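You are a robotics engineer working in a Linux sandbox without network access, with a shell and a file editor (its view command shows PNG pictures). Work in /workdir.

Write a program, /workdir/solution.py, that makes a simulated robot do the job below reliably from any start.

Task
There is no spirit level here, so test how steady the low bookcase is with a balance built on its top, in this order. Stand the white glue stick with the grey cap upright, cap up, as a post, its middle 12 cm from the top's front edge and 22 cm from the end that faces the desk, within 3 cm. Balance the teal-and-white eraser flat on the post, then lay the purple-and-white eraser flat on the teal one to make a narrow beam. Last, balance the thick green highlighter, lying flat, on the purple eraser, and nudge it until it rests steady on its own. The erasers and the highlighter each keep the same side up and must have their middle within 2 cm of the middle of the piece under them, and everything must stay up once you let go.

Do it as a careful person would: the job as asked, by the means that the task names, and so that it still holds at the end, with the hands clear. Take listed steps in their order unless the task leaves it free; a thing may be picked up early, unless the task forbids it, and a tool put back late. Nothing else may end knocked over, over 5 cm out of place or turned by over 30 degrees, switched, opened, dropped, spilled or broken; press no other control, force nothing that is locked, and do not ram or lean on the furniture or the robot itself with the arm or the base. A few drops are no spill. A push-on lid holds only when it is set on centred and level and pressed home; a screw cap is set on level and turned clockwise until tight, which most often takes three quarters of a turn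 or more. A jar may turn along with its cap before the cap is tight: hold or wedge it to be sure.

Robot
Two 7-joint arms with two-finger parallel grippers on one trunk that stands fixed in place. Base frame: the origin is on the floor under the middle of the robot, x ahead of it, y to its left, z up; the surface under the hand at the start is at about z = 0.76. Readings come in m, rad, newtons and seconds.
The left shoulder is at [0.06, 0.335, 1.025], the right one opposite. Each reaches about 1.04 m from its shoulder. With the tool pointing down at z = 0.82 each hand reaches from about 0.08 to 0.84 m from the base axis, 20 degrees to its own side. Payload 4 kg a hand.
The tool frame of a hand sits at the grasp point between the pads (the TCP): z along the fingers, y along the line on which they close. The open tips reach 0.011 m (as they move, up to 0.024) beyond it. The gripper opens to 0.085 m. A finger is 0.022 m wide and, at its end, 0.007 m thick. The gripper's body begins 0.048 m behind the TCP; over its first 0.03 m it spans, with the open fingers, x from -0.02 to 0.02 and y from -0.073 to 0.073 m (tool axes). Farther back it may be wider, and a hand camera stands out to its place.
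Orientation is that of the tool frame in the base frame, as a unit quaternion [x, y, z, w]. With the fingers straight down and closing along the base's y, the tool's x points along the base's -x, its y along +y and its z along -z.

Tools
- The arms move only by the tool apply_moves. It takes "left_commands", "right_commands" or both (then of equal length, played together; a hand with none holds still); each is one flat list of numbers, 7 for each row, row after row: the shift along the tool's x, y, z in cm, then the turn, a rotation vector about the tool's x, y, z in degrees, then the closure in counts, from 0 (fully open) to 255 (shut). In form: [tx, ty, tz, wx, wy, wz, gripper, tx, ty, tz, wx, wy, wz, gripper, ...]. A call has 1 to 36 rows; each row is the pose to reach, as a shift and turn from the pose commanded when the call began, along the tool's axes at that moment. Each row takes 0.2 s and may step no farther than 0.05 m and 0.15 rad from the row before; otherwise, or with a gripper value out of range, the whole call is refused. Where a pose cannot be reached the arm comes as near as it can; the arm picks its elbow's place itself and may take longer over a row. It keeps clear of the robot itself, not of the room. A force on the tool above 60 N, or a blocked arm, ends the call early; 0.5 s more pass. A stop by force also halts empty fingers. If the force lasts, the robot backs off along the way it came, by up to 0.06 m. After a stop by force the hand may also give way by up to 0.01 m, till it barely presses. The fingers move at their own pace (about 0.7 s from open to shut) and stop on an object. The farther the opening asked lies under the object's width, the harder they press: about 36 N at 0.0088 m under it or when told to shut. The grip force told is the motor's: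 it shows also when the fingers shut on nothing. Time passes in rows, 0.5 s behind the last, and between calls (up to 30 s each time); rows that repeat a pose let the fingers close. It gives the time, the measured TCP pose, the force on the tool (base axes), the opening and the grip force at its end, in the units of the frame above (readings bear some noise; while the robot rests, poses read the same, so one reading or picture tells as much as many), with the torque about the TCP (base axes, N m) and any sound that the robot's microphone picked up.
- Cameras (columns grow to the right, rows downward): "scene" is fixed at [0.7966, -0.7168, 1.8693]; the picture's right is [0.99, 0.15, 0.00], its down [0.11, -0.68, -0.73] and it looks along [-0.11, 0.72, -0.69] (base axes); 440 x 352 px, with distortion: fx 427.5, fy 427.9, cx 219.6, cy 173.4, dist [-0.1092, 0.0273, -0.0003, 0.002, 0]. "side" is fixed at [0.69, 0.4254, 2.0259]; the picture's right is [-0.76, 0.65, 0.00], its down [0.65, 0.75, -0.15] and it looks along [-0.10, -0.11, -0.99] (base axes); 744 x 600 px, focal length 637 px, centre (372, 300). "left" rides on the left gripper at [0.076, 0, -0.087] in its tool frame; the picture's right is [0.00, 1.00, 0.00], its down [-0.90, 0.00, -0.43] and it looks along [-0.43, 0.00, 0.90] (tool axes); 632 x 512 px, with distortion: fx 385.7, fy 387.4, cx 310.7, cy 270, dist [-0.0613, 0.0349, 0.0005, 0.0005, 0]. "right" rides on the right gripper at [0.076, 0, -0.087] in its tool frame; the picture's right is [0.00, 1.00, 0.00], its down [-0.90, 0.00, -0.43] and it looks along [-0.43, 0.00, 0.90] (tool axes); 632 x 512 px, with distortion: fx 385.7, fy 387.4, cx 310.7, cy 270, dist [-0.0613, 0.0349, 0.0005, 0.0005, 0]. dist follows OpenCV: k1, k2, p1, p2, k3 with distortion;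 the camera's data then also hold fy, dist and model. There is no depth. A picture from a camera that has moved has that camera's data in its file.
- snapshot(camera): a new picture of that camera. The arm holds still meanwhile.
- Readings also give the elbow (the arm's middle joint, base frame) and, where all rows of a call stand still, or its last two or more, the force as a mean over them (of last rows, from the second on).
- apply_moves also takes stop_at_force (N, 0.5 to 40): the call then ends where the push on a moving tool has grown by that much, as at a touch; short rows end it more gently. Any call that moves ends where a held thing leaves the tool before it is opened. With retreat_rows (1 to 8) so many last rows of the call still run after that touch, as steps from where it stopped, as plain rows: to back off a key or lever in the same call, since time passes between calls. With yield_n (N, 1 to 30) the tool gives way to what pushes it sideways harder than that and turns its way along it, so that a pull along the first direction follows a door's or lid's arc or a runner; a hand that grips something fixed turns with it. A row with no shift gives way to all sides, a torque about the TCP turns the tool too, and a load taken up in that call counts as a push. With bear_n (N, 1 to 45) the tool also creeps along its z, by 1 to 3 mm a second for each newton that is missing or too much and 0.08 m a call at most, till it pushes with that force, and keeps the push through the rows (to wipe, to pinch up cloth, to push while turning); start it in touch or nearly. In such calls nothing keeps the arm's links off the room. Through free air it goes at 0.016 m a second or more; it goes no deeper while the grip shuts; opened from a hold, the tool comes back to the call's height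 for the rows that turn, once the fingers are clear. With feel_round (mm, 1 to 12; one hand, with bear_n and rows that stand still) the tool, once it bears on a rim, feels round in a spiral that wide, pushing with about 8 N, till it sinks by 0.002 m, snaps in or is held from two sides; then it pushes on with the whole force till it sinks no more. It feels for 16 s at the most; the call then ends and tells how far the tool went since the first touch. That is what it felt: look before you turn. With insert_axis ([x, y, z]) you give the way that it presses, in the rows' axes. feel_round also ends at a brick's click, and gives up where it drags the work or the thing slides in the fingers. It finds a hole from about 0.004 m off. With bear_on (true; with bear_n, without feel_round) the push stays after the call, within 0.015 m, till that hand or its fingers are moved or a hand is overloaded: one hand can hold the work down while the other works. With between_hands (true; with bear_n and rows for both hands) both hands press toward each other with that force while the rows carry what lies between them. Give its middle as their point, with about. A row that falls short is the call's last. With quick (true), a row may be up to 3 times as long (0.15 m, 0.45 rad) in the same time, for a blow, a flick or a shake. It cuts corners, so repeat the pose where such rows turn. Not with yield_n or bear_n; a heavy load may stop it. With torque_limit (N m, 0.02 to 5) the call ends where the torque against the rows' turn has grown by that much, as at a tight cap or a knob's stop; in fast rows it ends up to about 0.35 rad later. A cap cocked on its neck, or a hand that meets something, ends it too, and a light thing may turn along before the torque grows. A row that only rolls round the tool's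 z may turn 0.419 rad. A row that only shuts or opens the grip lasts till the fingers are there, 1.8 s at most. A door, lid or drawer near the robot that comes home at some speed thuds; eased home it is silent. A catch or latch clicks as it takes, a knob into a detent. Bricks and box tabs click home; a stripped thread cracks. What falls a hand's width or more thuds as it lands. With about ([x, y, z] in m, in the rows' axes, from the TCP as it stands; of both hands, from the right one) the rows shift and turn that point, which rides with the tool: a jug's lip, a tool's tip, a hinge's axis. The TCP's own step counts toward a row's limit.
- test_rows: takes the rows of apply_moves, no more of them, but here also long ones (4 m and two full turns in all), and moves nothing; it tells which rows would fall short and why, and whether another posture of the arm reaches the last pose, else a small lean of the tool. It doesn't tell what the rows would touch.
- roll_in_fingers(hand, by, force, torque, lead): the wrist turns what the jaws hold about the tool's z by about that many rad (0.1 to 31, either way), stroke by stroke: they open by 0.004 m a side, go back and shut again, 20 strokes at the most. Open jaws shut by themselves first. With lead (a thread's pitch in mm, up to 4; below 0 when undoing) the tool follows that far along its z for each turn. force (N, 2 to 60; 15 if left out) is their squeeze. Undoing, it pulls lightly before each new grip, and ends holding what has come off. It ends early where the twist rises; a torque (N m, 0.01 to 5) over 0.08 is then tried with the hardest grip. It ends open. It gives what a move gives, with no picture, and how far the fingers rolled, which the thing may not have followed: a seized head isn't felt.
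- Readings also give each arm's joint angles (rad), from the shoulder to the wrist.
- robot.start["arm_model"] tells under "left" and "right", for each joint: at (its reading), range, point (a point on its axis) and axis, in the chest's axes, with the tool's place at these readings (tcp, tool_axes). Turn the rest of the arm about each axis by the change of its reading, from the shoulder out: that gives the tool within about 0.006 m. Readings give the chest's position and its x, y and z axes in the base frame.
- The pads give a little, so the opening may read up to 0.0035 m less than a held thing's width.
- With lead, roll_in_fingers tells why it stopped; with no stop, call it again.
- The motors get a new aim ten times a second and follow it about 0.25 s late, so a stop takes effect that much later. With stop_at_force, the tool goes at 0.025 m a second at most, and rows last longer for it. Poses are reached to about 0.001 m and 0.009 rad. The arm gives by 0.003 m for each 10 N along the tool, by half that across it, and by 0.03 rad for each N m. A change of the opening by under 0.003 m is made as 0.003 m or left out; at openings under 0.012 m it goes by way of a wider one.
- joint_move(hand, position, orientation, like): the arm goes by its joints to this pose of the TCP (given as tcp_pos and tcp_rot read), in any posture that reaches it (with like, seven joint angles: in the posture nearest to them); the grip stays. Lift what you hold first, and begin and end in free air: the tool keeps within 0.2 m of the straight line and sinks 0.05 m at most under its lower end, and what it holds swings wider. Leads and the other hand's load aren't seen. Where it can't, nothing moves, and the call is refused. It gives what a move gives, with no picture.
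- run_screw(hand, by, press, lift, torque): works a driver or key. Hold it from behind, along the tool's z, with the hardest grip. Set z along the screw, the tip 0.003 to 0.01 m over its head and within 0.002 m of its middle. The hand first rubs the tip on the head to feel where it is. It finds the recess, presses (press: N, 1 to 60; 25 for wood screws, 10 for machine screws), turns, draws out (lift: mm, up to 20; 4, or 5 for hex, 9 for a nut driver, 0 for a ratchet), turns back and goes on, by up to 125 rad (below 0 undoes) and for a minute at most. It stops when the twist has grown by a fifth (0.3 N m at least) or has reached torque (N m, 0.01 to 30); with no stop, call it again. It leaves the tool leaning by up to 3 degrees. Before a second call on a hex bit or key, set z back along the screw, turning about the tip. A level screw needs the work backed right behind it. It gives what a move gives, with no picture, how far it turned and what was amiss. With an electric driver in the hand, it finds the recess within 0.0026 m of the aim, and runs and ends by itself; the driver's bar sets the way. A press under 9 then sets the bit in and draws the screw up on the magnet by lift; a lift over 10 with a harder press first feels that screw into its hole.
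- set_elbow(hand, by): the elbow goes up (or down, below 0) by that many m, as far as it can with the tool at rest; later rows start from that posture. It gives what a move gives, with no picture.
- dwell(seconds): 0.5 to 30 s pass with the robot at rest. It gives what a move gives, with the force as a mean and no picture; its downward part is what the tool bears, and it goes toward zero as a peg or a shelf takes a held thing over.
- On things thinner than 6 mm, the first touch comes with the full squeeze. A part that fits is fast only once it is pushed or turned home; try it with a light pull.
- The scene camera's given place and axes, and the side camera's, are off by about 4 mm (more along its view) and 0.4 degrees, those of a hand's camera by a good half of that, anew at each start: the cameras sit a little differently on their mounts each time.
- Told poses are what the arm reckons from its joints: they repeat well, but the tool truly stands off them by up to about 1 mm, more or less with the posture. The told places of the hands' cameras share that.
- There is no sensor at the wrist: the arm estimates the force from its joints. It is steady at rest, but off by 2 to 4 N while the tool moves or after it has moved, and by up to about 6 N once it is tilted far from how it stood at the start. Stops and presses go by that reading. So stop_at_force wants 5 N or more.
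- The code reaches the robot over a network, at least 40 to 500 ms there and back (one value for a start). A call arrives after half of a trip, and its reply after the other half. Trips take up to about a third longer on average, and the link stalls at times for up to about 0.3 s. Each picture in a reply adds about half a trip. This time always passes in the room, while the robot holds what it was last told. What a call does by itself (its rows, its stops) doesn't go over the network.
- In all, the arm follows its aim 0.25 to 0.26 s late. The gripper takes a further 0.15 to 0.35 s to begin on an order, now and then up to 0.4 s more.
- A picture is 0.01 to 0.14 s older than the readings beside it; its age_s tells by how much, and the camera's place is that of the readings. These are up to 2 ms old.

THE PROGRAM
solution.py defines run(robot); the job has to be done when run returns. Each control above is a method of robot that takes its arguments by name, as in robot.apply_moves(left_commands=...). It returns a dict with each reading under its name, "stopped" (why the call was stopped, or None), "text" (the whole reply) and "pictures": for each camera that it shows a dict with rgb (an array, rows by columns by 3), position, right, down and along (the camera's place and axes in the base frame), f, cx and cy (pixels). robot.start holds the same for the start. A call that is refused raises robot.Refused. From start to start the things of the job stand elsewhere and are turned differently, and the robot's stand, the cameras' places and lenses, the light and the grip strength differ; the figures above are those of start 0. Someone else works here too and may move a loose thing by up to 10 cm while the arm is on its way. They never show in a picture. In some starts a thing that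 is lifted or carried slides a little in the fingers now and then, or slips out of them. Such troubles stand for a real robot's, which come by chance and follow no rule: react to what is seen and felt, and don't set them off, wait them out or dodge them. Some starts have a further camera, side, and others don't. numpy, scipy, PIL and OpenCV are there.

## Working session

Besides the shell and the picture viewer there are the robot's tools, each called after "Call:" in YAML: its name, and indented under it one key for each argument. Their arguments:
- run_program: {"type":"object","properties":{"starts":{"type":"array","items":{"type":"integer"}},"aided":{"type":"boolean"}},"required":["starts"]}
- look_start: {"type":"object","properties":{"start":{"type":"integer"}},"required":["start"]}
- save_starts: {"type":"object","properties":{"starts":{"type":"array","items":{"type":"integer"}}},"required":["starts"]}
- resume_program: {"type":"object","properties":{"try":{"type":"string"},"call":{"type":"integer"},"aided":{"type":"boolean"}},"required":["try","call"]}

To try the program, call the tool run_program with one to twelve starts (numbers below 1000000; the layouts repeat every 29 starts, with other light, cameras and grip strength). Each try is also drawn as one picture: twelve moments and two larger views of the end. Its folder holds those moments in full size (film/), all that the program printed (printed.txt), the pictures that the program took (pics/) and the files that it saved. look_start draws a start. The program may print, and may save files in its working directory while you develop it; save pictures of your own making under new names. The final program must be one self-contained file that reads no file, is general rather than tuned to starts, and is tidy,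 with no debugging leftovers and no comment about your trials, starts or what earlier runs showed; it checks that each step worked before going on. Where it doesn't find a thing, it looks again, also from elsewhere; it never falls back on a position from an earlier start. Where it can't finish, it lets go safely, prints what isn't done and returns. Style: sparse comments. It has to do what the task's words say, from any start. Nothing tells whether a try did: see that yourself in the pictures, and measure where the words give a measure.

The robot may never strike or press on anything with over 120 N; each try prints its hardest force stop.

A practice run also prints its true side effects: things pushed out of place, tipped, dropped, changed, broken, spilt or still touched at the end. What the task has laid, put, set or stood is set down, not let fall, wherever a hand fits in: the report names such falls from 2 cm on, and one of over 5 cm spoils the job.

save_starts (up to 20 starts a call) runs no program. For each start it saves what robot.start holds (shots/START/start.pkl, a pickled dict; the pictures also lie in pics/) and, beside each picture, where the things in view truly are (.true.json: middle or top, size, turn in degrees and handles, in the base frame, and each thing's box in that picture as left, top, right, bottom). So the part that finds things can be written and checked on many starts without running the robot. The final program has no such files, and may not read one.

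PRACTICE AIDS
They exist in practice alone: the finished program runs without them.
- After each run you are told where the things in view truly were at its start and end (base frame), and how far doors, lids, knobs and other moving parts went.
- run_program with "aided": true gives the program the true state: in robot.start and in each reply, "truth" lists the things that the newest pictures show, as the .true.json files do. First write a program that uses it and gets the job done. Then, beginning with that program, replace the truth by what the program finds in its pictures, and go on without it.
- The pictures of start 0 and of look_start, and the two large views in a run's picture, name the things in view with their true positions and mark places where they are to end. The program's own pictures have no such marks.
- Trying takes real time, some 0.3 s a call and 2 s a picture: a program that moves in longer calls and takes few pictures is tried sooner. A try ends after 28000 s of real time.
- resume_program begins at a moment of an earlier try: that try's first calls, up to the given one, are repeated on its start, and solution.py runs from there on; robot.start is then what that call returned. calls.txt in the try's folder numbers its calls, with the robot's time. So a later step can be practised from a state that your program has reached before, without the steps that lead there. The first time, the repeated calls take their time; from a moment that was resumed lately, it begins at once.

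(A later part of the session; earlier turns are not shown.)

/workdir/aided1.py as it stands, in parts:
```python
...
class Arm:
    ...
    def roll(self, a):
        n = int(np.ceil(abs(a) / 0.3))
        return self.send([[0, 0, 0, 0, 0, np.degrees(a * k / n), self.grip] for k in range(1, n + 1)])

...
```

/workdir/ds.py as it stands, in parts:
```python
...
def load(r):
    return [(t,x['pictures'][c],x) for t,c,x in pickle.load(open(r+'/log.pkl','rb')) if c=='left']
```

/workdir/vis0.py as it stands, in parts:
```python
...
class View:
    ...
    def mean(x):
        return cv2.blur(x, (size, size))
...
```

```bash
cd /workdir && cat vis0.py ds.py t3.py mont.py lm.py base.py; ls runs runs/009_start4 runs/009_start4/* | head -100
```

```text
import cv2
import numpy as np
from scipy import ndimage, optimize
from scipy.spatial.transform import Rotation as Rot

UP = np.array([0.0, 0.0, 1.0])
rad = np.radians
CAMERA_PLACE = np.array([0.076, 0.0, -0.087])


def fingertip(gap):
    """How far the tips reach beyond the TCP at this opening."""
    return np.sqrt(0.05716**2 - (gap / 2 - 0.0049) ** 2) - 0.03203


class View:
    """A picture with its camera; `mount` corrects the told camera pose."""

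    def __init__(self, picture, tool=None, mount=np.zeros(6)):
        self.picture, self.tool = picture, tool
        self.rgb = np.asarray(picture["rgb"], np.float32)
        self.height, self.width = self.rgb.shape[:2]
        self.focal = np.array([picture["f"], picture.get("fy", picture["f"])])
        self.middle = np.array([picture["cx"], picture["cy"]])
        self.dist = np.array(picture.get("dist", np.zeros(5)), float)
        self.remount(mount)
        self.open = np.ones((self.height, self.width), np.uint8)
        if tool:
            self.mask_fingers(*tool)

    def remount(self, mount):
        told = np.column_stack([self.picture[k] for k in ("right", "down", "along")])
        told = Rot.from_matrix(told).as_matrix()
        self.place = self.picture["position"] + told @ mount[:3]
        self.axes = told @ Rot.from_rotvec(mount[3:]).as_matrix()

    def project(self, points):
        p = (points - self.place) @ self.axes
        depth = np.maximum(p[..., 2], 1e-3)
        x, y = p[..., 0] / depth, p[..., 1] / depth
        k1, k2, p1, p2, _ = self.dist
        r2 = np.minimum(x * x + y * y, 1.5)
        k = 1 + k1 * r2 + k2 * r2 * r2
        u = x * k + 2 * p1 * x * y + p2 * (r2 + 2 * x * x)
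        v = y * k + p1 * (r2 + 2 * y * y) + 2 * p2 * x * y
        return np.stack([u, v], -1) * self.focal + self.middle

    def on_plane(self, pixels, z):
        n = (np.asarray(pixels, float).reshape(-1, 1, 2) - self.middle) / self.focal
        n = cv2.undistortPoints(n, np.eye(3), self.dist).reshape(-1, 2)
        rays = np.c_[n, np.ones(len(n))] @ self.axes.T
        return self.place + rays * ((z - self.place[2]) / np.minimum(rays[:, 2], -1e-3))[:, None]

    def mask_fingers(self, pos, rot, gap):
        g, tip = gap / 2, fingertip(gap)
        pad = [(0.0117, g - 0.0005, tip + 0.001), (0.0117, g + 0.009, tip + 0.001),
               (0.0117, g - 0.0005, tip - 0.039), (0.013, g + 0.021, tip - 0.039), (0.012, g + 0.015, tip - 0.012)]
        links = [(0.016, g + 0.001, tip - 0.038), (0.016, g + 0.034, tip - 0.036),
                 (0.021, g + 0.001, tip - 0.044), (0.021, 0.005, -0.07), (0.021, 0.075, -0.06)]
        for part in (pad, links):
            for side in (1, -1):
                corners = np.array([(s * x, side * y, z) for x, y, z in part for s in (1, -1)])
                pixels = np.clip(self.project(pos + corners @ rot.T), -3000, 3000)
                cv2.fillConvexPoly(self.open, cv2.convexHull(np.round(pixels).astype(np.int32)), 0)

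    def sample(self, image, pixels):
        p = np.clip(pixels, -9, 9999).astype(np.float32)
        flat = p.reshape(-1, p.shape[-2], 2) if p.ndim > 2 else p[None]
        out = cv2.remap(image, flat, None, cv2.INTER_LINEAR)
        return out.reshape(p.shape[:-1] + image.shape[2:])

    def shows(self, pixels):
        return self.sample(self.open, pixels) > 0


def grid(corner, size, cell, z):
    x, y = (corner[k] + cell * np.arange(int(size[k] / cell)) for k in (0, 1))
    return np.stack(np.broadcast_arrays(x[:, None], y[None, :], z), -1)


def grain(view, points, fine, coarse):
    """Band-passed log brightness of the view, laid onto these points, and where it is valid."""
    pixels = view.project(points)
    rgb = view.sample(view.rgb, pixels)
    valid = view.shows(pixels) & (rgb[..., 0] > 1.08 * rgb[..., 1]) & (rgb[..., 1] > 1.08 * rgb[..., 2])
    valid = cv2.erode(valid.astype(np.float32), np.ones((5, 5)))
    light = np.log(rgb.sum(-1) + 20) * valid
    def blur(s):
        return cv2.GaussianBlur(light, (0, 0), s) / (cv2.GaussianBlur(valid, (0, 0), s) + 1e-6)
    return (blur(fine) - blur(coarse)) * valid, valid


def agreement(a, b, size):
    def mean(x):
        return cv2.blur(x, (size, size))
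    return mean(a * b) / np.sqrt(np.maximum(mean(a * a) * mean(b * b), 0) + 1e-10)


def calibrate(views, z, corner, size, debug=False):
    """Match the grain between views; returns the camera's mount error and the height of the top."""
    mount, cell, half = np.zeros(6), 0.001, 16
    for reach in (9, 3, 2):
        points = grid(corner, size, cell, z)
        maps = [grain(v, points, 0.8, 4) for v in views]
        matches = []
        for i in range(len(views)):
            for j in range(i):
                (a, ok_a), (b, ok_b) = maps[i], maps[j]
                wide = half + reach
                full = cv2.blur(ok_a * ok_b, (2 * wide + 1, 2 * wide + 1))
                first, second = [], []
                for r in range(wide, a.shape[0] - wide, 20):
                    for c in range(wide, a.shape[1] - wide, 20):
                        if full[r, c] < 0.9:
                            continue
                        score = cv2.matchTemplate(b[r - wide:r + wide + 1, c - wide:c + wide + 1],
                                                  a[r - half:r + half + 1, c - half:c + half + 1], cv2.TM_CCOEFF_NORMED)
                        m, n = np.unravel_index(score.argmax(), score.shape)
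                        if score[m, n] < 0.55 or not (0 < m < 2 * reach and 0 < n < 2 * reach):
                            continue
                        s = score[m - 1:m + 2, n - 1:n + 2].astype(float)
                        cross = (s[0, 2] + s[2, 0] - s[0, 0] - s[2, 2]) / 4
                        curve = np.array([[2 * s[1, 1] - s[0, 1] - s[2, 1], cross], [cross, 2 * s[1, 1] - s[1, 0] - s[1, 2]]])
                        if np.linalg.eigvalsh(curve)[0] < 0.005:
                            continue
                        shift = np.array([m, n]) - reach + np.linalg.solve(curve, [(s[2, 1] - s[0, 1]) / 2, (s[1, 2] - s[1, 0]) / 2])
                        first.append(points[r, c])
                        second.append((points[r, c] + np.r_[cell * shift, 0], np.linalg.cholesky(curve)))
                if first:
                    matches.append((views[i], views[i].project(np.array(first)),
                                    views[j], views[j].project(np.array([p for p, _ in second])), np.array([w for _, w in second])))

        def misfit(x):
            for v in views:
                v.remount(x[:6])
            gaps = [np.einsum("nij,ni->nj", w, (va.on_plane(pa, x[6]) - vb.on_plane(pb, x[6]))[:, :2]).ravel() / 0.0003
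                    for va, pa, vb, pb, w in matches]
            return np.concatenate(gaps + [x[:3] / 0.003, x[3:6] / 0.005])
        fit = optimize.least_squares(misfit, np.r_[mount, z], loss="soft_l1", x_scale=0.002, f_scale=0.5)
        mount, z = fit.x[:6], fit.x[6]
        res = misfit(fit.x)
        if debug: print('   n', sum(len(m[1]) for m in matches), 'med', np.round(np.median(np.abs(res)), 2), end='')
    return mount, z
import pickle,glob,numpy as np
def runs(pat='runs/00[89]_start*'):
    return sorted(glob.glob(pat))
def load(r):
    return [(t,x['pictures'][c],x) for t,c,x in pickle.load(open(r+'/log.pkl','rb')) if c=='left']
import ds,pickle
from vis0 import *
np.set_printoptions(precision=2,suppress=True,linewidth=200)
NOM_P=np.array([0.075,0,-0.0865]); NOM_R=Rot.from_rotvec(np.radians([-19.97,-19.98,88.40])).as_matrix()
def pad_pts(G,gap):
    x,yi,yo,zt,zb=G; g=gap/2; tip=fingertip(gap); P=[];N=[];T=[];K=[]
    for s in (1,-1):
        for u in np.linspace(0.06,0.94,12):
            z=tip+zb+(zt-zb)*u
            P+= [(x,s*(g+yi),z),(x,s*(g+yo),z)]; N+=[(0,-s,0),(0,s,0)]; T+=[(0,0,1)]*2; K+=[0,1]
        for u in np.linspace(0.25,0.75,5):
            y=s*(g+yi+(yo-yi)*u)
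            P+= [(x,y,tip+zb),(x,y,tip+zt)]; N+=[(0,0,-1),(0,0,1)]; T+=[(0,1,0)]*2; K+=[2,3]
    return map(np.array,(P,N,T,K))
def normals(v,P,N,T):
    p=v.project(P); t=v.project(P+1e-4*T)-p; n=np.c_[-t[:,1],t[:,0]]; n/=np.linalg.norm(n,axis=1)[:,None]
    n*=np.sign(((v.project(P+1e-4*N)-p)*n).sum(1))[:,None]
    return p,n
def find(v,p,n,reach):
    ts=np.arange(-reach-1,reach+1.01,0.25)
    c=v.sample(v.rgb,p[:,None]+ts[None,:,None]*n[:,None])
    c=ndimage.gaussian_filter1d(c,2.5,axis=1,order=1,mode='nearest')
    e=np.linalg.norm(c,axis=2)[:,3:-3]; ts=ts[3:-3]
    i=e[:,1:-1].argmax(1)+1; k=np.arange(len(p)); a,b,cc=e[k,i-1],e[k,i],e[k,i+1]
    ok=(b>=a)&(b>=cc)&(b>1.5)
    return p+n*(ts[i]+0.25*np.clip((cc-a)/2/(2*b-a-cc+1e-9),-1,1))[:,None],ok
G=np.array([0.011,0.0013,0.0063,-0.0033,-0.037]); data=[]
def cam(p): 
    q=dict(p); q['position']=NOM_P; q['right'],q['down'],q['along']=NOM_R.T; return View(q)
for r in ds.runs():
    L=ds.load(r); V=[cam(p) for t,p,x in L[:4]]
    P,N,T,K=pad_pts(G,0.0852)
    d=np.stack(np.meshgrid(*[np.arange(-9,9.1,0.6)/1000]*3),-1).reshape(-1,3)
    g=np.median([np.log(v.rgb.sum(-1)+20) for v in V],0).astype(np.float32); v=V[0]
    s=K<3
    a=v.sample(g,v.project((P-0.0007*N)[s][None]-d[:,None])); b=v.sample(g,v.project((P+0.0007*N)[s][None]-d[:,None]))
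    sc=np.clip(a-b,-0.4,0.4).mean(1); m=np.r_[NOM_R.T@d[sc.argmax()],0,0,0]
    data.append([r,V,m,None]); print(r[5:],m[:3]*1000,sc.max())
for it in range(4):
    P,N,T,K=pad_pts(G,0.0852)
    for D in data:
        obs=[]
        for v in D[1]:
            v.remount(D[2]); p,n=normals(v,P,N,T); q,ok=find(v,p,n,3 if it<2 else 2); obs.append((q,n,ok))
        D[3]=obs
    def res(x):
        G2=G+np.r_[0,x[:4]]; P=next(pad_pts(G2,0.0852)); out=[x[:4]/0.002]
        for k,D in enumerate(data):
            m=x[4+6*k:10+6*k]; v=D[1][0]; v.remount(m); p=v.project(P)
            for q,n,ok in D[3]: out.append((((p-q)*n).sum(1)*ok)/0.4)
            out+=[m[:3]/0.0025,m[3:]/0.004]
        return np.concatenate(out)
    f=optimize.least_squares(res,np.r_[np.zeros(4),np.concatenate([D[2] for D in data])],loss='soft_l1',x_scale=0.002)
    G=G+np.r_[0,f.x[:4]]
    for k,D in enumerate(data): D[2]=f.x[4+6*k:10+6*k]
    print(G*1000,np.median(np.abs(f.fun))*0.4,np.percentile(np.abs(f.fun),95)*.4)
old=pickle.load(open('calib.pkl','rb'))
for D in data: print(D[0][5:],D[2][:3]*1000,np.degrees(D[2][3:]),'   BA',old[D[0]][0][:3]*1000,np.degrees(old[D[0]][0][3:]))
print(np.mean([D[2] for D in data],0)*1000)
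pickle.dump({D[0]:D[2] for D in data},open('pads.pkl','wb'))
import sys,cv2,numpy as np
def mont(files,cols,w,out):
    ims=[]
    for f in files:
        im=cv2.imread(f)
        im=cv2.resize(im,(w,int(w*0.81)),interpolation=cv2.INTER_AREA)
        cv2.putText(im,f.replace('shots/','').replace('pics/','')[-28:],(3,14),0,0.45,(0,255,255),1)
        ims.append(im)
    while len(ims)%cols: ims.append(np.zeros_like(ims[0]))
    cv2.imwrite(out,np.vstack([np.hstack(ims[i:i+cols]) for i in range(0,len(ims),cols)]))
if __name__=='__main__':
    mont(sys.argv[4:],int(sys.argv[2]),int(sys.argv[3]),sys.argv[1])
import sys,pickle,cv2,numpy as np
run,cols,w=sys.argv[1],int(sys.argv[2]),int(sys.argv[3])
log=pickle.load(open(run+'/log.pkl','rb'))
ims=[]
for i in map(int,sys.argv[4:]):
    tag,c,r=log[i]
    im=cv2.resize(r['pictures'][c]['rgb'][...,::-1].copy(),(w,int(w*.81)),interpolation=cv2.INTER_AREA)
    cv2.putText(im,f'{i} {tag}',(3,14),0,0.5,(0,255,255),1); ims.append(im)
while len(ims)%cols: ims.append(np.zeros_like(ims[0]))
cv2.imwrite('v/a.png',np.vstack([np.hstack(ims[i:i+cols]) for i in range(0,len(ims),cols)]))
print([(i,l[0]) for i,l in enumerate(log)] if len(sys.argv)<6 else '')
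import pickle
import numpy as np
from scipy.spatial.transform import Rotation as Rot


def tool_axes(azimuth, tilt):
    """Fingers lean from straight down towards the azimuth, camera on top, jaws level."""
    h = np.array([np.cos(azimuth), np.sin(azimuth), 0.0])
    up = np.array([0.0, 0.0, 1.0])
    z = np.sin(tilt) * h - np.cos(tilt) * up
    x = np.cos(tilt) * h + np.sin(tilt) * up
    return np.column_stack([x, np.cross(z, x), z])


class Arm:
    def __init__(self, robot, side):
        self.robot, self.side = robot, side
        self.grip = 0
        self.read(robot.start)

    def read(self, reply):
        self.reply = reply
        s = self.side
        self.pos = np.array(reply[s + "_tcp_pos"], float)
        self.rot = Rot.from_quat(reply[s + "_tcp_rot"]).as_matrix()
        self.gap = reply[s + "_finger_gap"]
        self.joints = np.array(reply[s + "_joint angles"])
        return reply

    def send(self, rows, **kw):
        return self.read(self.robot.apply_moves(**{self.side + "_commands": [float(v) for r in rows for v in r]}, **kw))

    def go(self, pos, rot=None, step=0.03, turn=0.12, **kw):
        rot = self.rot if rot is None else rot
        d = self.rot.T @ (np.array(pos) - self.pos)
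        w = Rot.from_matrix(self.rot.T @ rot).as_rotvec()
        n = int(max(1, np.ceil(max(np.linalg.norm(d) / step, np.linalg.norm(w) / turn))))
        assert n <= 36, n
        return self.send([[*(100 * d * k / n), *np.degrees(w * k / n), self.grip] for k in range(1, n + 1)], **kw)

    def roll(self, a):
        n = int(np.ceil(abs(a) / 0.3))
        return self.send([[0, 0, 0, 0, 0, np.degrees(a * k / n), self.grip] for k in range(1, n + 1)])

    def jaws(self, g, n=1):
        g0, self.grip = self.grip, g
        return self.send([[0, 0, 0, 0, 0, 0, g0 + (g - g0) * k / n] for k in range(1, n + 1)])
runs:
003_start4
004_start4
005_start4
006_start0
006_start1
006_start2
006_start3
007_start3
008_start0
008_start2
008_start3
009_start1
009_start10
009_start11
009_start13
009_start18
009_start19
009_start25
009_start5
009_start6
009_start7
009_start8
009_start9ls: cannot access 'runs/009_start4': No such file or directory
ls: cannot access 'runs/009_start4/*': No such file or directory
```

```bash
cd /workdir && python lm.py runs/009_start5 3 632 0 1 2 3 4 5 && cp v/a.png v/b.png && python lm.py runs/009_start5 3 632 0 && python lm.py runs/009_start5 3 632 6 8 10 15 16 21; cat t4.py; python -c "
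import ds
L=ds.load('runs/009_start5'); print(L[0][2]['T'])"
```

```text
[(0, 'A'), (1, 'B'), (2, 'C'), (3, 'D'), (4, 'above glue'), (5, 'pre glue'), (6, 'at glue'), (7, 'grip glue'), (8, 'lifted glue'), (9, 'carried glue'), (10, 'near glue'), (11, 'down glue'), (12, 'released glue'), (13, 'clear glue'), (14, 'above teal'), (15, 'pre teal'), (16, 'at teal'), (17, 'grip teal'), (18, 'lifted teal'), (19, 'staged teal'), (20, 'risen teal'), (21, 'carried teal'), (22, 'near teal'), (23, 'down teal'), (24, 'released teal'), (25, 'clear teal'), (26, 'above purple'), (27, 'pre purple'), (28, 'at purple'), (29, 'grip purple'), (30, 'lifted purple'), (31, 'staged purple'), (32, 'risen purple'), (33, 'carried purple'), (34, 'near purple'), (35, 'down purple'), (36, 'released purple'), (37, 'clear purple'), (38, 'above hl'), (39, 'pre hl'), (40, 'at hl'), (41, 'grip hl'), (42, 'lifted hl'), (43, 'staged hl'), (44, 'risen hl'), (45, 'carried hl'), (46, 'near hl'), (47, 'down hl'), (48, 'released hl'), (49, 'clear hl'), (50, 'side'), (51, 'end')]

import ds,pickle
from vis0 import *
np.set_printoptions(precision=2,suppress=True,linewidth=200)
pads=pickle.load(open('pads.pkl','rb'))
rng=np.random.default_rng(0)
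img=np.full((800,900,3),255,np.uint8); img2=img.copy()
col=dict(wood=(0,90,170),teal=(150,150,0),purple=(180,0,130),green=(0,170,0),white=(200,160,255),cap=(90,90,90),body=(0,200,230),wall=(255,120,0))
S={k:[] for k in col}
for r in ds.runs():
    L=ds.load(r); C={k:[] for k in col}
    for t,p,x in L:
        if not(t in 'ABCD' or t.split()[0] in('pre','above','grip','near')): continue
        v=View(p,(x['pos'],x['rot'],x['gap']),pads[r]); T=x['T']
        def add(k,P):
            px=v.project(np.array(P)); ok=v.shows(px)
            C[k].append(v.sample(v.rgb,px)[ok])
        n=12; U=lambda a,b: rng.uniform(a,b,n)
        if t in 'ABCD': add('wood',np.c_[U(0.84,0.87),U(0.1,0.25),np.full(n,0.9)]); add('wall',np.c_[np.full(n,1.0),U(0.12,0.27),U(1.05,1.1)])
        for k in ('teal','purple','hl','glue'):
            if t not in 'ABCD' and not t.endswith(k): continue
            c=np.array(T[k]['centre']); a=rad(T[k]['yaw']); h=np.array([np.cos(a),np.sin(a),0]); s=np.cross(UP,h)
            if k in('teal','purple'):
                add(k,c+U(-.025,0.003)[:,None]*h+(U(.005,.008)*rng.choice([-1,1],n))[:,None]*s+0.006*UP)
                add('white',c+U(.013,0.026)[:,None]*h+U(-.007,.007)[:,None]*s+0.006*UP)
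            if k=='hl': add('green',c+U(.025,0.05)[:,None]*h+U(-.005,.005)[:,None]*s)
            if k=='glue':
                d=v.place-c; d[2]=0; d/=np.linalg.norm(d); s=np.cross(UP,d)
                add('cap',c+U(.018,.044)[:,None]*UP+0.011*d+U(-.007,.007)[:,None]*s); add('body',c+U(-.044,0)[:,None]*UP+0.011*d+U(-.007,.007)[:,None]*s)
    C={k:np.log(np.concatenate(c)+6) for k,c in C.items()}
    f=lambda c:np.c_[c[:,0]-c[:,1],c[:,2]-c[:,1],c[:,1]]
    w=np.median(f(C['wood']),0)
    print(r[5:],'wood',w,'white',np.median(f(C['white']),0),'cap',np.median(f(C['cap']),0))
    for k in col:
        F=f(C[k])-w; S[k].append(F)
        for a,b,_ in F: cv2.circle(img,(int(700+a*380),int(600-b*380)),1,col[k],-1)
for k in col:
    F=np.concatenate(S[k]); print(k,np.percentile(F,[3,50,97],axis=0).T.ravel())
for a in np.arange(-1.5,0.6,0.5): cv2.putText(img,'%.1f'%a,(int(700+a*380)-10,790),0,0.5,(0,0,0)); cv2.putText(img,'%.1f'%(a+1),(0,int(600-(a+1)*380)),0,0.5,(0,0,0))
cv2.imwrite('v/a.png',img)
{'teal': {'name': 'eraser', 'centre': [0.73, 0.38, 0.906], 'size': [0.062, 0.022, 0.012], 'yaw': -90.0, 'tilt': 0, 'foot_top_z': [0.9, 0.912]}, 'purple': {'name': 'eraser', 'centre': [0.74, 0.03, 0.906], 'size': [0.062, 0.022, 0.012], 'yaw': 0.0, 'tilt': 0, 'foot_top_z': [0.9, 0.912]}, 'glue': {'name': 'glue stick', 'centre': [0.833, 0.371, 0.948], 'size': [0.025, 0.024, 0.097], 'yaw': 103.0, 'tilt': 0, 'foot_top_z': [0.9, 0.997]}, 'hl': {'name': 'highlighter', 'centre': [0.78, 0.1, 0.908], 'size': [0.122, 0.017, 0.017], 'yaw': 0.0, 'tilt': 0, 'foot_top_z': [0.9, 0.917]}}
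```

View /workdir/v/b.png

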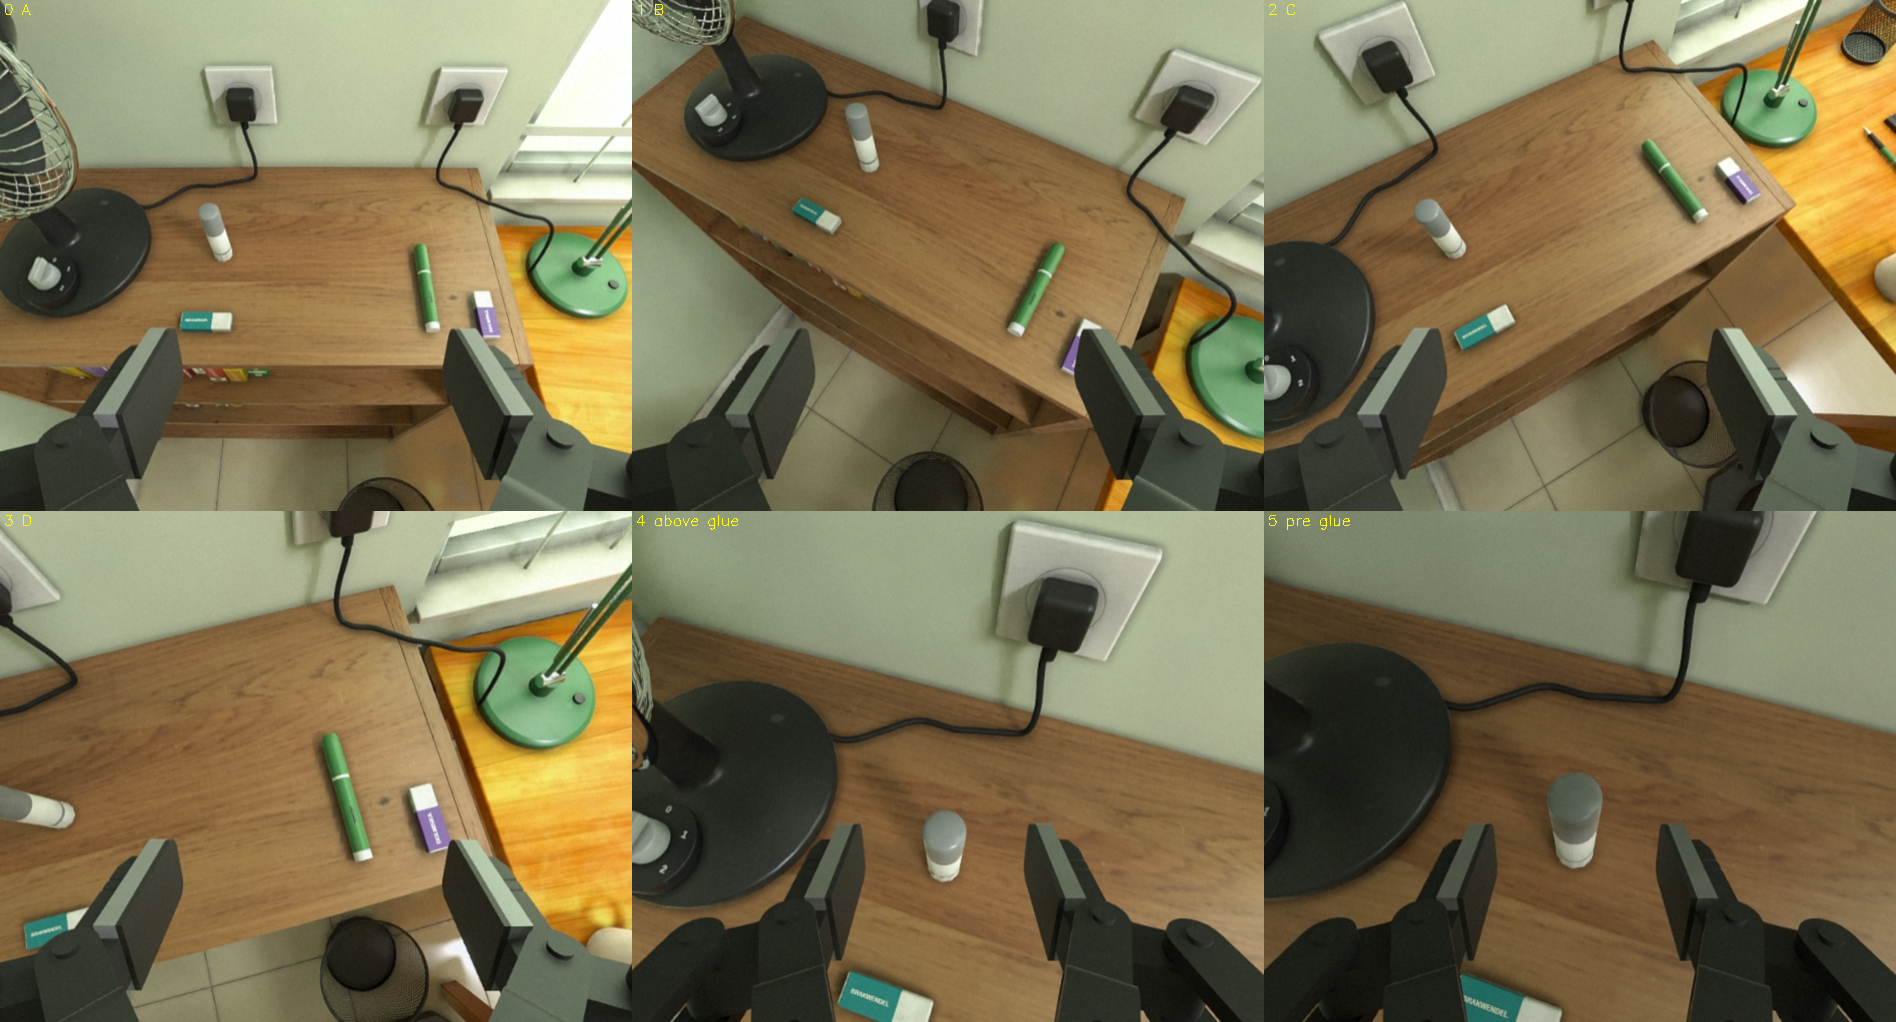

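View /workdir/v/a.png

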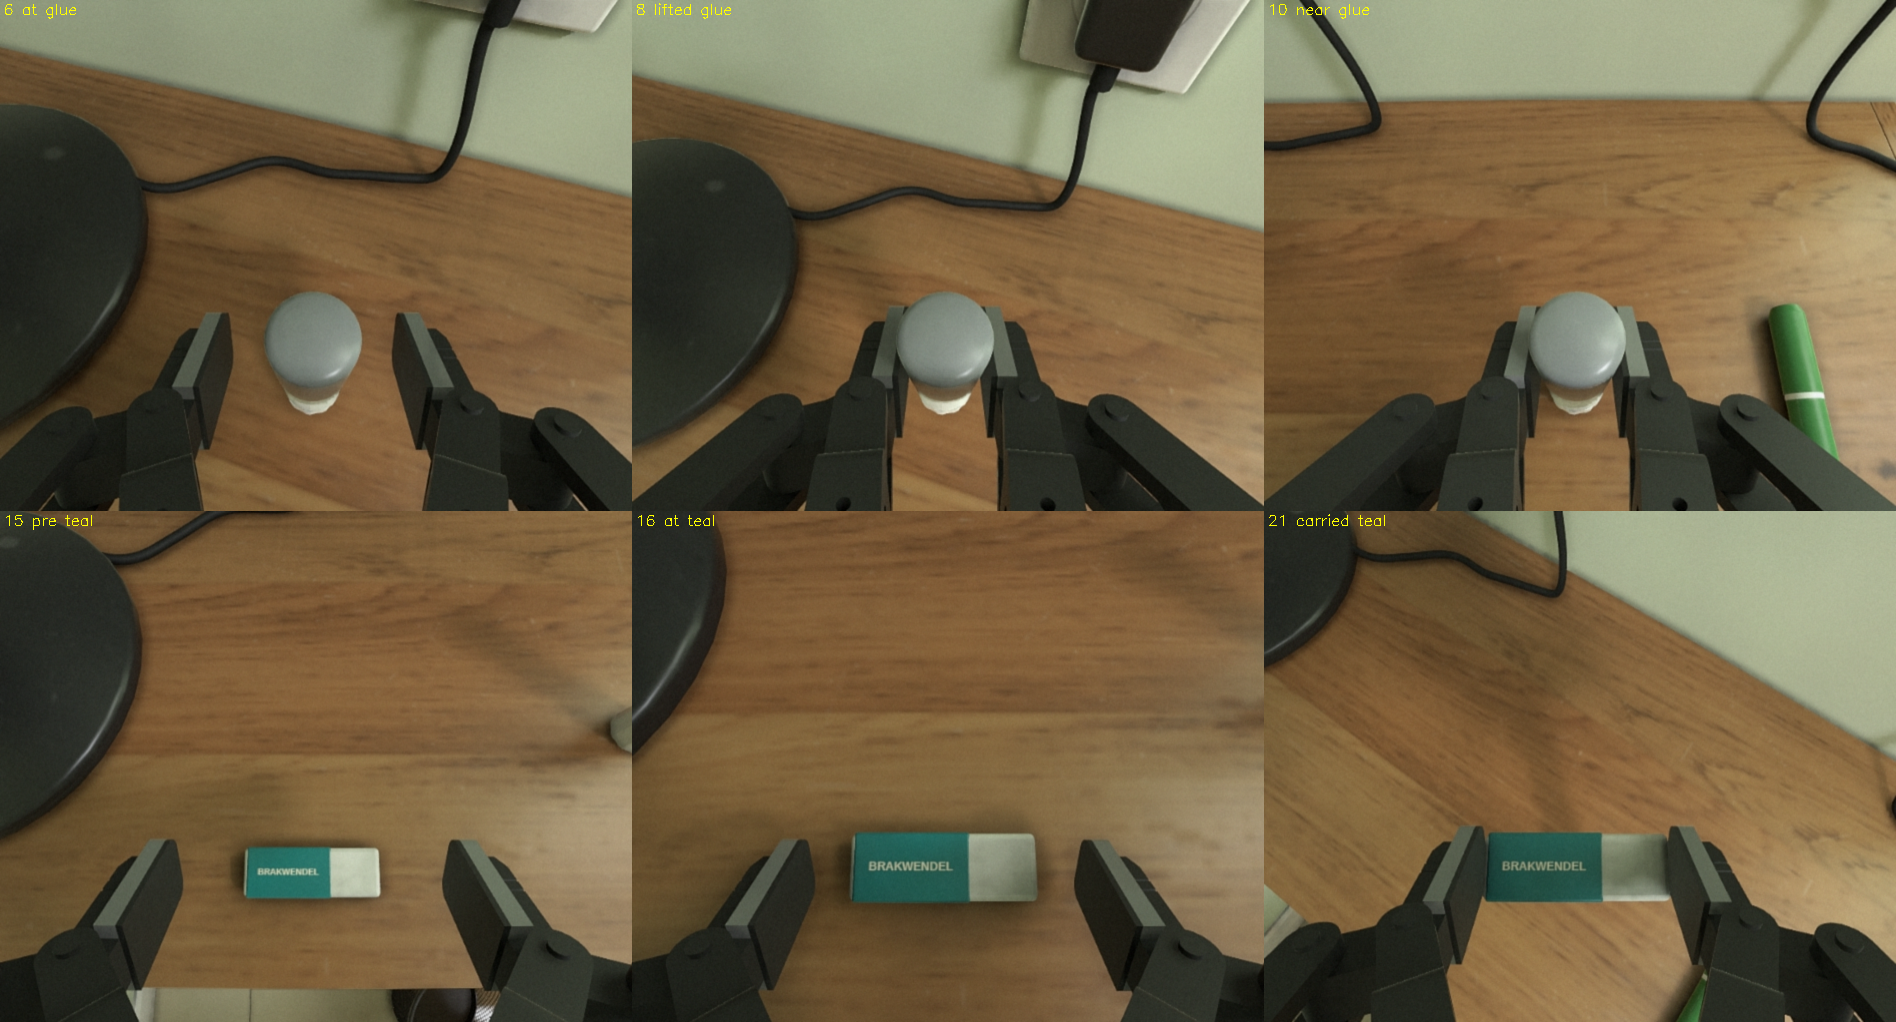

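```bash
cd /workdir && cat > vis.py <<'EOF'
import cv2
import numpy as np
from scipy import ndimage, optimize
from scipy.spatial.transform import Rotation as Rot

rad = np.radians
UP = np.array([0.0, 0.0, 1.0])
OTHER, WOOD, DESK, DARK, PALE, TEAL, PURPLE, GREEN = range(8)


def heading(angle):
    return np.array([np.cos(angle), np.sin(angle), 0.0])


def turn(vector):
    return Rot.from_rotvec(vector).as_matrix()


def fingertip(gap):
    """How far the tips reach beyond the TCP at this opening."""
    return np.sqrt(0.05716**2 - (gap / 2 - 0.0049) ** 2) - 0.03203


class Pose:
    def __init__(self, pos, rot):
        self.pos, self.rot = np.array(pos, float), np.array(rot, float)

    def __call__(self, points):
        return self.pos + np.asarray(points) @ self.rot.T

    def __mul__(self, other):
        return Pose(self(other.pos), self.rot @ other.rot)

    def inverse(self):
        return Pose(-self.pos @ self.rot, self.rot.T)

    def shifted(self, by):
        return Pose(self.pos + by, self.rot)


def chroma(rgb):
    log = np.log(rgb + 6)
    return log[..., 0] - log[..., 1], log[..., 2] - log[..., 1]


class View:
    """A picture of the hand camera, with the tool's pose and opening at that moment."""

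    def __init__(self, picture, tool, gap):
        self.tool, self.gap = tool, gap
        self.rgb = np.asarray(picture["rgb"], np.float32)
        self.focal = np.array([picture["f"], picture.get("fy", picture["f"])])
        self.middle = np.array([picture["cx"], picture["cy"]])
        self.dist = np.array(picture.get("dist", np.zeros(5)), float)
        axes = np.column_stack([picture[k] for k in ("right", "down", "along")])
        self.told = self.camera = Pose(picture["position"], Rot.from_matrix(axes).as_matrix())

    def prepare(self, mount, wood):
        self.camera = self.told * mount
        self.open = np.ones(self.rgb.shape[:2], np.uint8)
        self.mask_fingers()
        self.classify(wood)
        return self

    def mask_fingers(self):
        g, tip = self.gap / 2, fingertip(self.gap)
        pad = [(0.0117, g - 0.0005, tip + 0.001), (0.0117, g + 0.009, tip + 0.001),
               (0.0117, g - 0.0005, tip - 0.039), (0.013, g + 0.021, tip - 0.039), (0.012, g + 0.015, tip - 0.012)]
        links = [(0.016, g + 0.001, tip - 0.038), (0.016, g + 0.034, tip - 0.036),
                 (0.021, g + 0.001, tip - 0.044), (0.021, 0.005, -0.07), (0.021, 0.075, -0.06)]
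        for part in (pad, links):
            for side in (1, -1):
                corners = [(s * x, side * y, z) for x, y, z in part for s in (1, -1)]
                pixels = np.clip(self.project(self.tool(corners)), -3000, 3000)
                cv2.fillConvexPoly(self.open, cv2.convexHull(np.round(pixels).astype(np.int32)), 0)

    def classify(self, wood):
        """Colour classes, taken relative to the top's wood so that the colour cast drops out."""
        smooth = cv2.GaussianBlur(self.rgb, (0, 0), 0.7)
        u, v = chroma(smooth)
        u, v = u - wood[0], v - wood[1]
        light = smooth.max(-1)
        is_wood = (np.abs(u) < 0.16) & (np.abs(v) < 0.2) & (v - u < 0.2)
        level = np.median(light[is_wood]) if is_wood.sum() > 2000 else 140
        self.label = np.select(
            [(u < -0.75) & (v > 0.17), (u < -0.55) & (v <= 0.17), (v > 0.6) & (u > -0.35),
             light < 0.4 * level, is_wood, v - u >= 0.2, (v < -0.3) & (light > level)],
            [TEAL, GREEN, PURPLE, DARK, WOOD, PALE, DESK], OTHER).astype(np.uint8)

    def project(self, points):
        p = (points - self.camera.pos) @ self.camera.rot
        depth = np.maximum(p[..., 2], 1e-3)
        x, y = p[..., 0] / depth, p[..., 1] / depth
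        k1, k2, p1, p2, _ = self.dist
        r2 = np.minimum(x * x + y * y, 1.5)
        k = 1 + k1 * r2 + k2 * r2 * r2
        u = x * k + 2 * p1 * x * y + p2 * (r2 + 2 * x * x)
        v = y * k + p1 * (r2 + 2 * y * y) + 2 * p2 * x * y
        return np.stack([u, v], -1) * self.focal + self.middle

    def on_plane(self, pixels, z):
        n = (np.asarray(pixels, float).reshape(-1, 1, 2) - self.middle) / self.focal
        n = cv2.undistortPoints(n, np.eye(3), self.dist).reshape(-1, 2)
        rays = np.c_[n, np.ones(len(n))] @ self.camera.rot.T
        return self.camera.pos + rays * ((z - self.camera.pos[2]) / np.minimum(rays[:, 2], -1e-3))[:, None]

    @staticmethod
    def sample(image, pixels):
        p = np.clip(pixels, -9, 9999).astype(np.float32)
        mode = cv2.INTER_NEAREST if image.dtype == np.uint8 else cv2.INTER_LINEAR
        out = cv2.remap(image, p.reshape(-1, p.shape[-2], 2), None, mode)
        return out.reshape(p.shape[:-1] + image.shape[2:])

    def shows(self, pixels):
        return self.sample(self.open, pixels) > 0

    def edges(self, pixels, normals, reach, inside=None):
        """The strongest colour step along each normal, leaving the class `inside` if that is given."""
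        steps = np.arange(-reach - 3, reach + 3.1, 0.5)
        lines = pixels[:, None] + steps[None, :, None] * normals[:, None]
        slope = ndimage.gaussian_filter1d(self.sample(self.rgb, lines), 1.3, axis=1, order=1, mode="nearest")
        slope = np.linalg.norm(slope, axis=2)
        a, b, c = slope[:, 4:-6], slope[:, 5:-5], slope[:, 6:-4]
        good = (b >= a) & (b >= c) & (b > 2.0)
        if inside is not None:
            seen, same = self.shows(lines), self.sample(self.label, lines) == inside[:, None]
            good &= seen[:, :-10] & seen[:, 9:-1] & same[:, :-10] & ~same[:, 10:]
        rows, best = np.arange(len(pixels)), (b * good).argmax(1)
        a, b, c = a[rows, best], b[rows, best], c[rows, best]
        offsets = steps[5:-5][best] + 0.25 * (c - a) / np.maximum(2 * b - a - c, 1e-6)
        found = good[rows, best]
        return np.where(found, offsets, 0), found


def across(tangents, outward):
    normals = np.c_[-tangents[:, 1], tangents[:, 0]]
    normals /= np.linalg.norm(normals, axis=1)[:, None] + 1e-12
    return normals * np.sign((normals * outward).sum(1))[:, None]


class Piece:
    """A prism along its own x with its upper side at +z; `bands` are (from, to, colour) along it."""

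    def __init__(self, name, size, is_round, profile, bands):
        self.name, self.size, self.is_round, self.bands = name, np.array(size), is_round, bands
        if is_round:
            angles = np.linspace(0, 2 * np.pi, 32, endpoint=False)
            ring = facing = np.c_[np.cos(angles), np.sin(angles)]
        else:
            s, one = np.linspace(-1, 1, 8, endpoint=False), np.ones(8)
            ring = np.vstack([np.c_[one, s], np.c_[-s, one], np.c_[-one, -s], np.c_[s, -one]])
            facing = np.repeat([(1, 0), (0, 1), (-1, 0), (0, -1)], 8, axis=0)
        self.ring, self.facing = ring * self.size[1:] / 2, np.c_[np.zeros(32), facing]
        self.corners = np.vstack([np.c_[np.full(32, x), ring * (self.size[1:] / 2 - less)] for x, less in profile])

    def colour_at(self, x):
        return np.array([b[2] for b in self.bands])[np.searchsorted([b[0] for b in self.bands[1:]], x)]

    def outline(self, view, pose):
        """Points on the silhouette and on the colour borders, with picture normals and inner colours."""
        pixels = view.project(pose(self.corners))
        hull = cv2.convexHull(pixels.astype(np.float32), returnPoints=False)[:, 0]
        after = np.roll(hull, -1)
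        sides = pixels[after] - pixels[hull]
        way = np.r_[0, np.cumsum(np.linalg.norm(sides, axis=1))]
        at = (np.arange(100) + 0.5) * way[-1] / 100
        k = np.searchsorted(way, at) - 1
        part = ((at - way[k]) / np.diff(way)[k])[:, None]
        points = [(1 - part) * self.corners[hull[k]] + part * self.corners[after[k]]]
        normals = [across(sides[k], pixels[hull[k]] - pixels.mean(0))]
        colours = [self.colour_at(points[0][:, 0])]
        for (_, x, first), (_, _, second) in zip(self.bands, self.bands[1:]):
            ring = np.c_[np.full(32, x), self.ring]
            middles = (ring + np.roll(ring, -1, 0)) / 2
            sight = pose.inverse()(view.camera.pos) - middles
            seen = (sight * self.facing).sum(1) > 0.4 * np.linalg.norm(sight, axis=1)
            pixels = view.project(pose(ring))
            onward = view.project(pose(ring + [0.001 if second == PALE else -0.001, 0, 0])) - pixels
            points.append(middles[seen])
            normals.append(across(np.roll(pixels, -1, 0) - pixels, onward)[seen])
            colours.append(np.full(seen.sum(), first if second == PALE else second))
        return np.vstack(points), np.vstack(normals), np.concatenate(colours)

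    def fit(self, views, guess, shift, swing, reaches=(8, 4, 2)):
        """Adjusts the guess to the edges seen; `shift` and `swing` are its doubts along the base axes.

        Returns the pose and the share of the outline in view that the pictures bear out."""
        doubt = np.r_[np.ones(3) * shift, np.ones(3) * swing]
        x = np.zeros(6)

        def pose_at(x):
            return Pose(guess.pos + x[:3] * doubt[:3], turn(x[3:] * doubt[3:]) @ guess.rot)

        for reach in reaches:
            matches, in_view = [], 0
            for view in views:
                points, normals, colours = self.outline(view, pose_at(x))
                pixels = view.project(pose_at(x)(points))
                offsets, found = view.edges(pixels, normals, reach, colours)
                in_view += max(40, view.shows(pixels + 2 * normals).sum())
                matches.append((view, points[found], normals[found], (pixels + offsets[:, None] * normals)[found]))

            def misfit(x):
                pose = pose_at(x)
                return np.concatenate([((v.project(pose(p)) - e) * n).sum(1) for v, p, n, e in matches])

            for scale in np.geomspace(reach, 0.6, 5):
                errors = misfit(x)
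                slopes = np.column_stack([misfit(x + d) - errors for d in 0.01 * np.eye(6)]) / 0.01
                weights = 0.25 / (1 + (errors / scale) ** 2)
                x = x - np.linalg.solve(slopes.T * weights @ slopes + np.eye(6), slopes.T * weights @ errors + x)
        self.last = matches, misfit(x)
        return pose_at(x), (np.abs(misfit(x)) < 1.5).sum() / in_view


def eraser(name, colour):
    return Piece(name, (0.062, 0.022, 0.0118), False, [(-0.031, 0), (0.031, 0)],
                 [(-0.031, 0.008, colour), (0.008, 0.031, PALE)])


GLUE = Piece("glue stick", (0.097, 0.025, 0.025), True,
             [(-0.0485, 0.001), (0.0085, 0), (0.0455, 0), (0.0475, 0.001), (0.0485, 0.003)],
             [(-0.0485, 0.0485, PALE)])
TEAL_ERASER, PURPLE_ERASER = eraser("teal eraser", TEAL), eraser("purple eraser", PURPLE)
HIGHLIGHTER = Piece("highlighter", (0.122, 0.0165, 0.0165), True,
                    [(-0.061, 0.001), (-0.053, 0), (0.057, 0), (0.061, 0.002)],
                    [(-0.061, -0.053, PALE), (-0.053, 0.061, GREEN)])
EOF
cat > dv.py <<'EOF'
import ds,pickle,sys
from vis import *
import vis
np.set_printoptions(precision=2,suppress=True,linewidth=200)
PADS=pickle.load(open('pads.pkl','rb'))
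P=dict(glue=GLUE,teal=TEAL_ERASER,purple=PURPLE_ERASER,hl=HIGHLIGHTER)
NOM=Pose([0.075,0,-0.0865],turn(rad([-19.97,-19.98,88.40])))
def wood_of(views):
    u,v=chroma(np.array([cv2.GaussianBlur(w.rgb,(0,0),1)[::4,::4] for w in views]))
    m=(u>0.15)&(u<0.55)&(v>-0.75)&(v<-0.3)
    return np.median(u[m]),np.median(v[m])
def views(r):
    L=ds.load(r); out={}
    V=[]
    for t,p,x in L:
        v=View(p,None,x['gap']); v.tool=v.told*NOM.inverse(); v.T=x['T']; v.tag=t; V.append(v)
    w=wood_of(V[:4]); m=Pose(PADS[r][:3],turn(PADS[r][3:]))
    for v in V: v.prepare(m,w)
    return V
def truth(v,k):
    T=v.T[k]; R=turn(UP*rad(T['yaw']))
    if k=='glue': R=turn([0,-np.pi/2,0])
    return Pose(T['centre'],R)
PAL=np.array([(255,0,255),(150,100,50),(255,170,0),(0,0,0),(255,255,255),(0,200,200),(130,0,255),(0,200,0)],np.uint8)
def lab(v): return (PAL[v.label]*(0.4+0.6*v.open[...,None])).astype(np.uint8)
def save(ims,cols,f='v/a.png'):
    ims=list(ims)
    while len(ims)%cols: ims.append(np.zeros_like(ims[0]))
    cv2.imwrite(f,np.vstack([np.hstack(ims[i:i+cols]) for i in range(0,len(ims),cols)])[...,::-1])
def crop(v,pc,pose,S=316,z=None,label=''):
    px=v.project(pose(pc.corners)); c=(px.min(0)+px.max(0))/2; z=z or S/(1.25*(px.max(0)-px.min(0)).max())
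    M=np.array([[z,0,S/2-z*c[0]],[0,z,S/2-z*c[1]]]); im=cv2.warpAffine(v.rgb.astype(np.uint8),M,(S,S),flags=cv2.INTER_CUBIC)
    pts,n,col=pc.outline(v,pose); p=v.project(pose(pts)); off,f=v.edges(p,n,2,col)
    for a,b,o,ff in zip(p,n,off,f):
        q=M@np.r_[a,1]; cv2.circle(im,(int(round(q[0])),int(round(q[1]))),1,(255,255,0) if ff and abs(o)<1.5 else (255,0,0),-1)
    cv2.putText(im,label or v.tag,(3,14),0,0.45,(0,255,255),1)
    return im
EOF
cat > t5.py <<'EOF'
from dv import *
ims=[]
for r in ['runs/009_start5','runs/009_start13','runs/008_start0']:
    V=views(r)
    for t in ('A','D','at glue','side'):
        v=[v for v in V if v.tag==t][-1]; ims.append(cv2.resize(lab(v),(474,384),interpolation=cv2.INTER_AREA))
save(ims,4)
EOF
python t5.py
```

```text
(no output)
```

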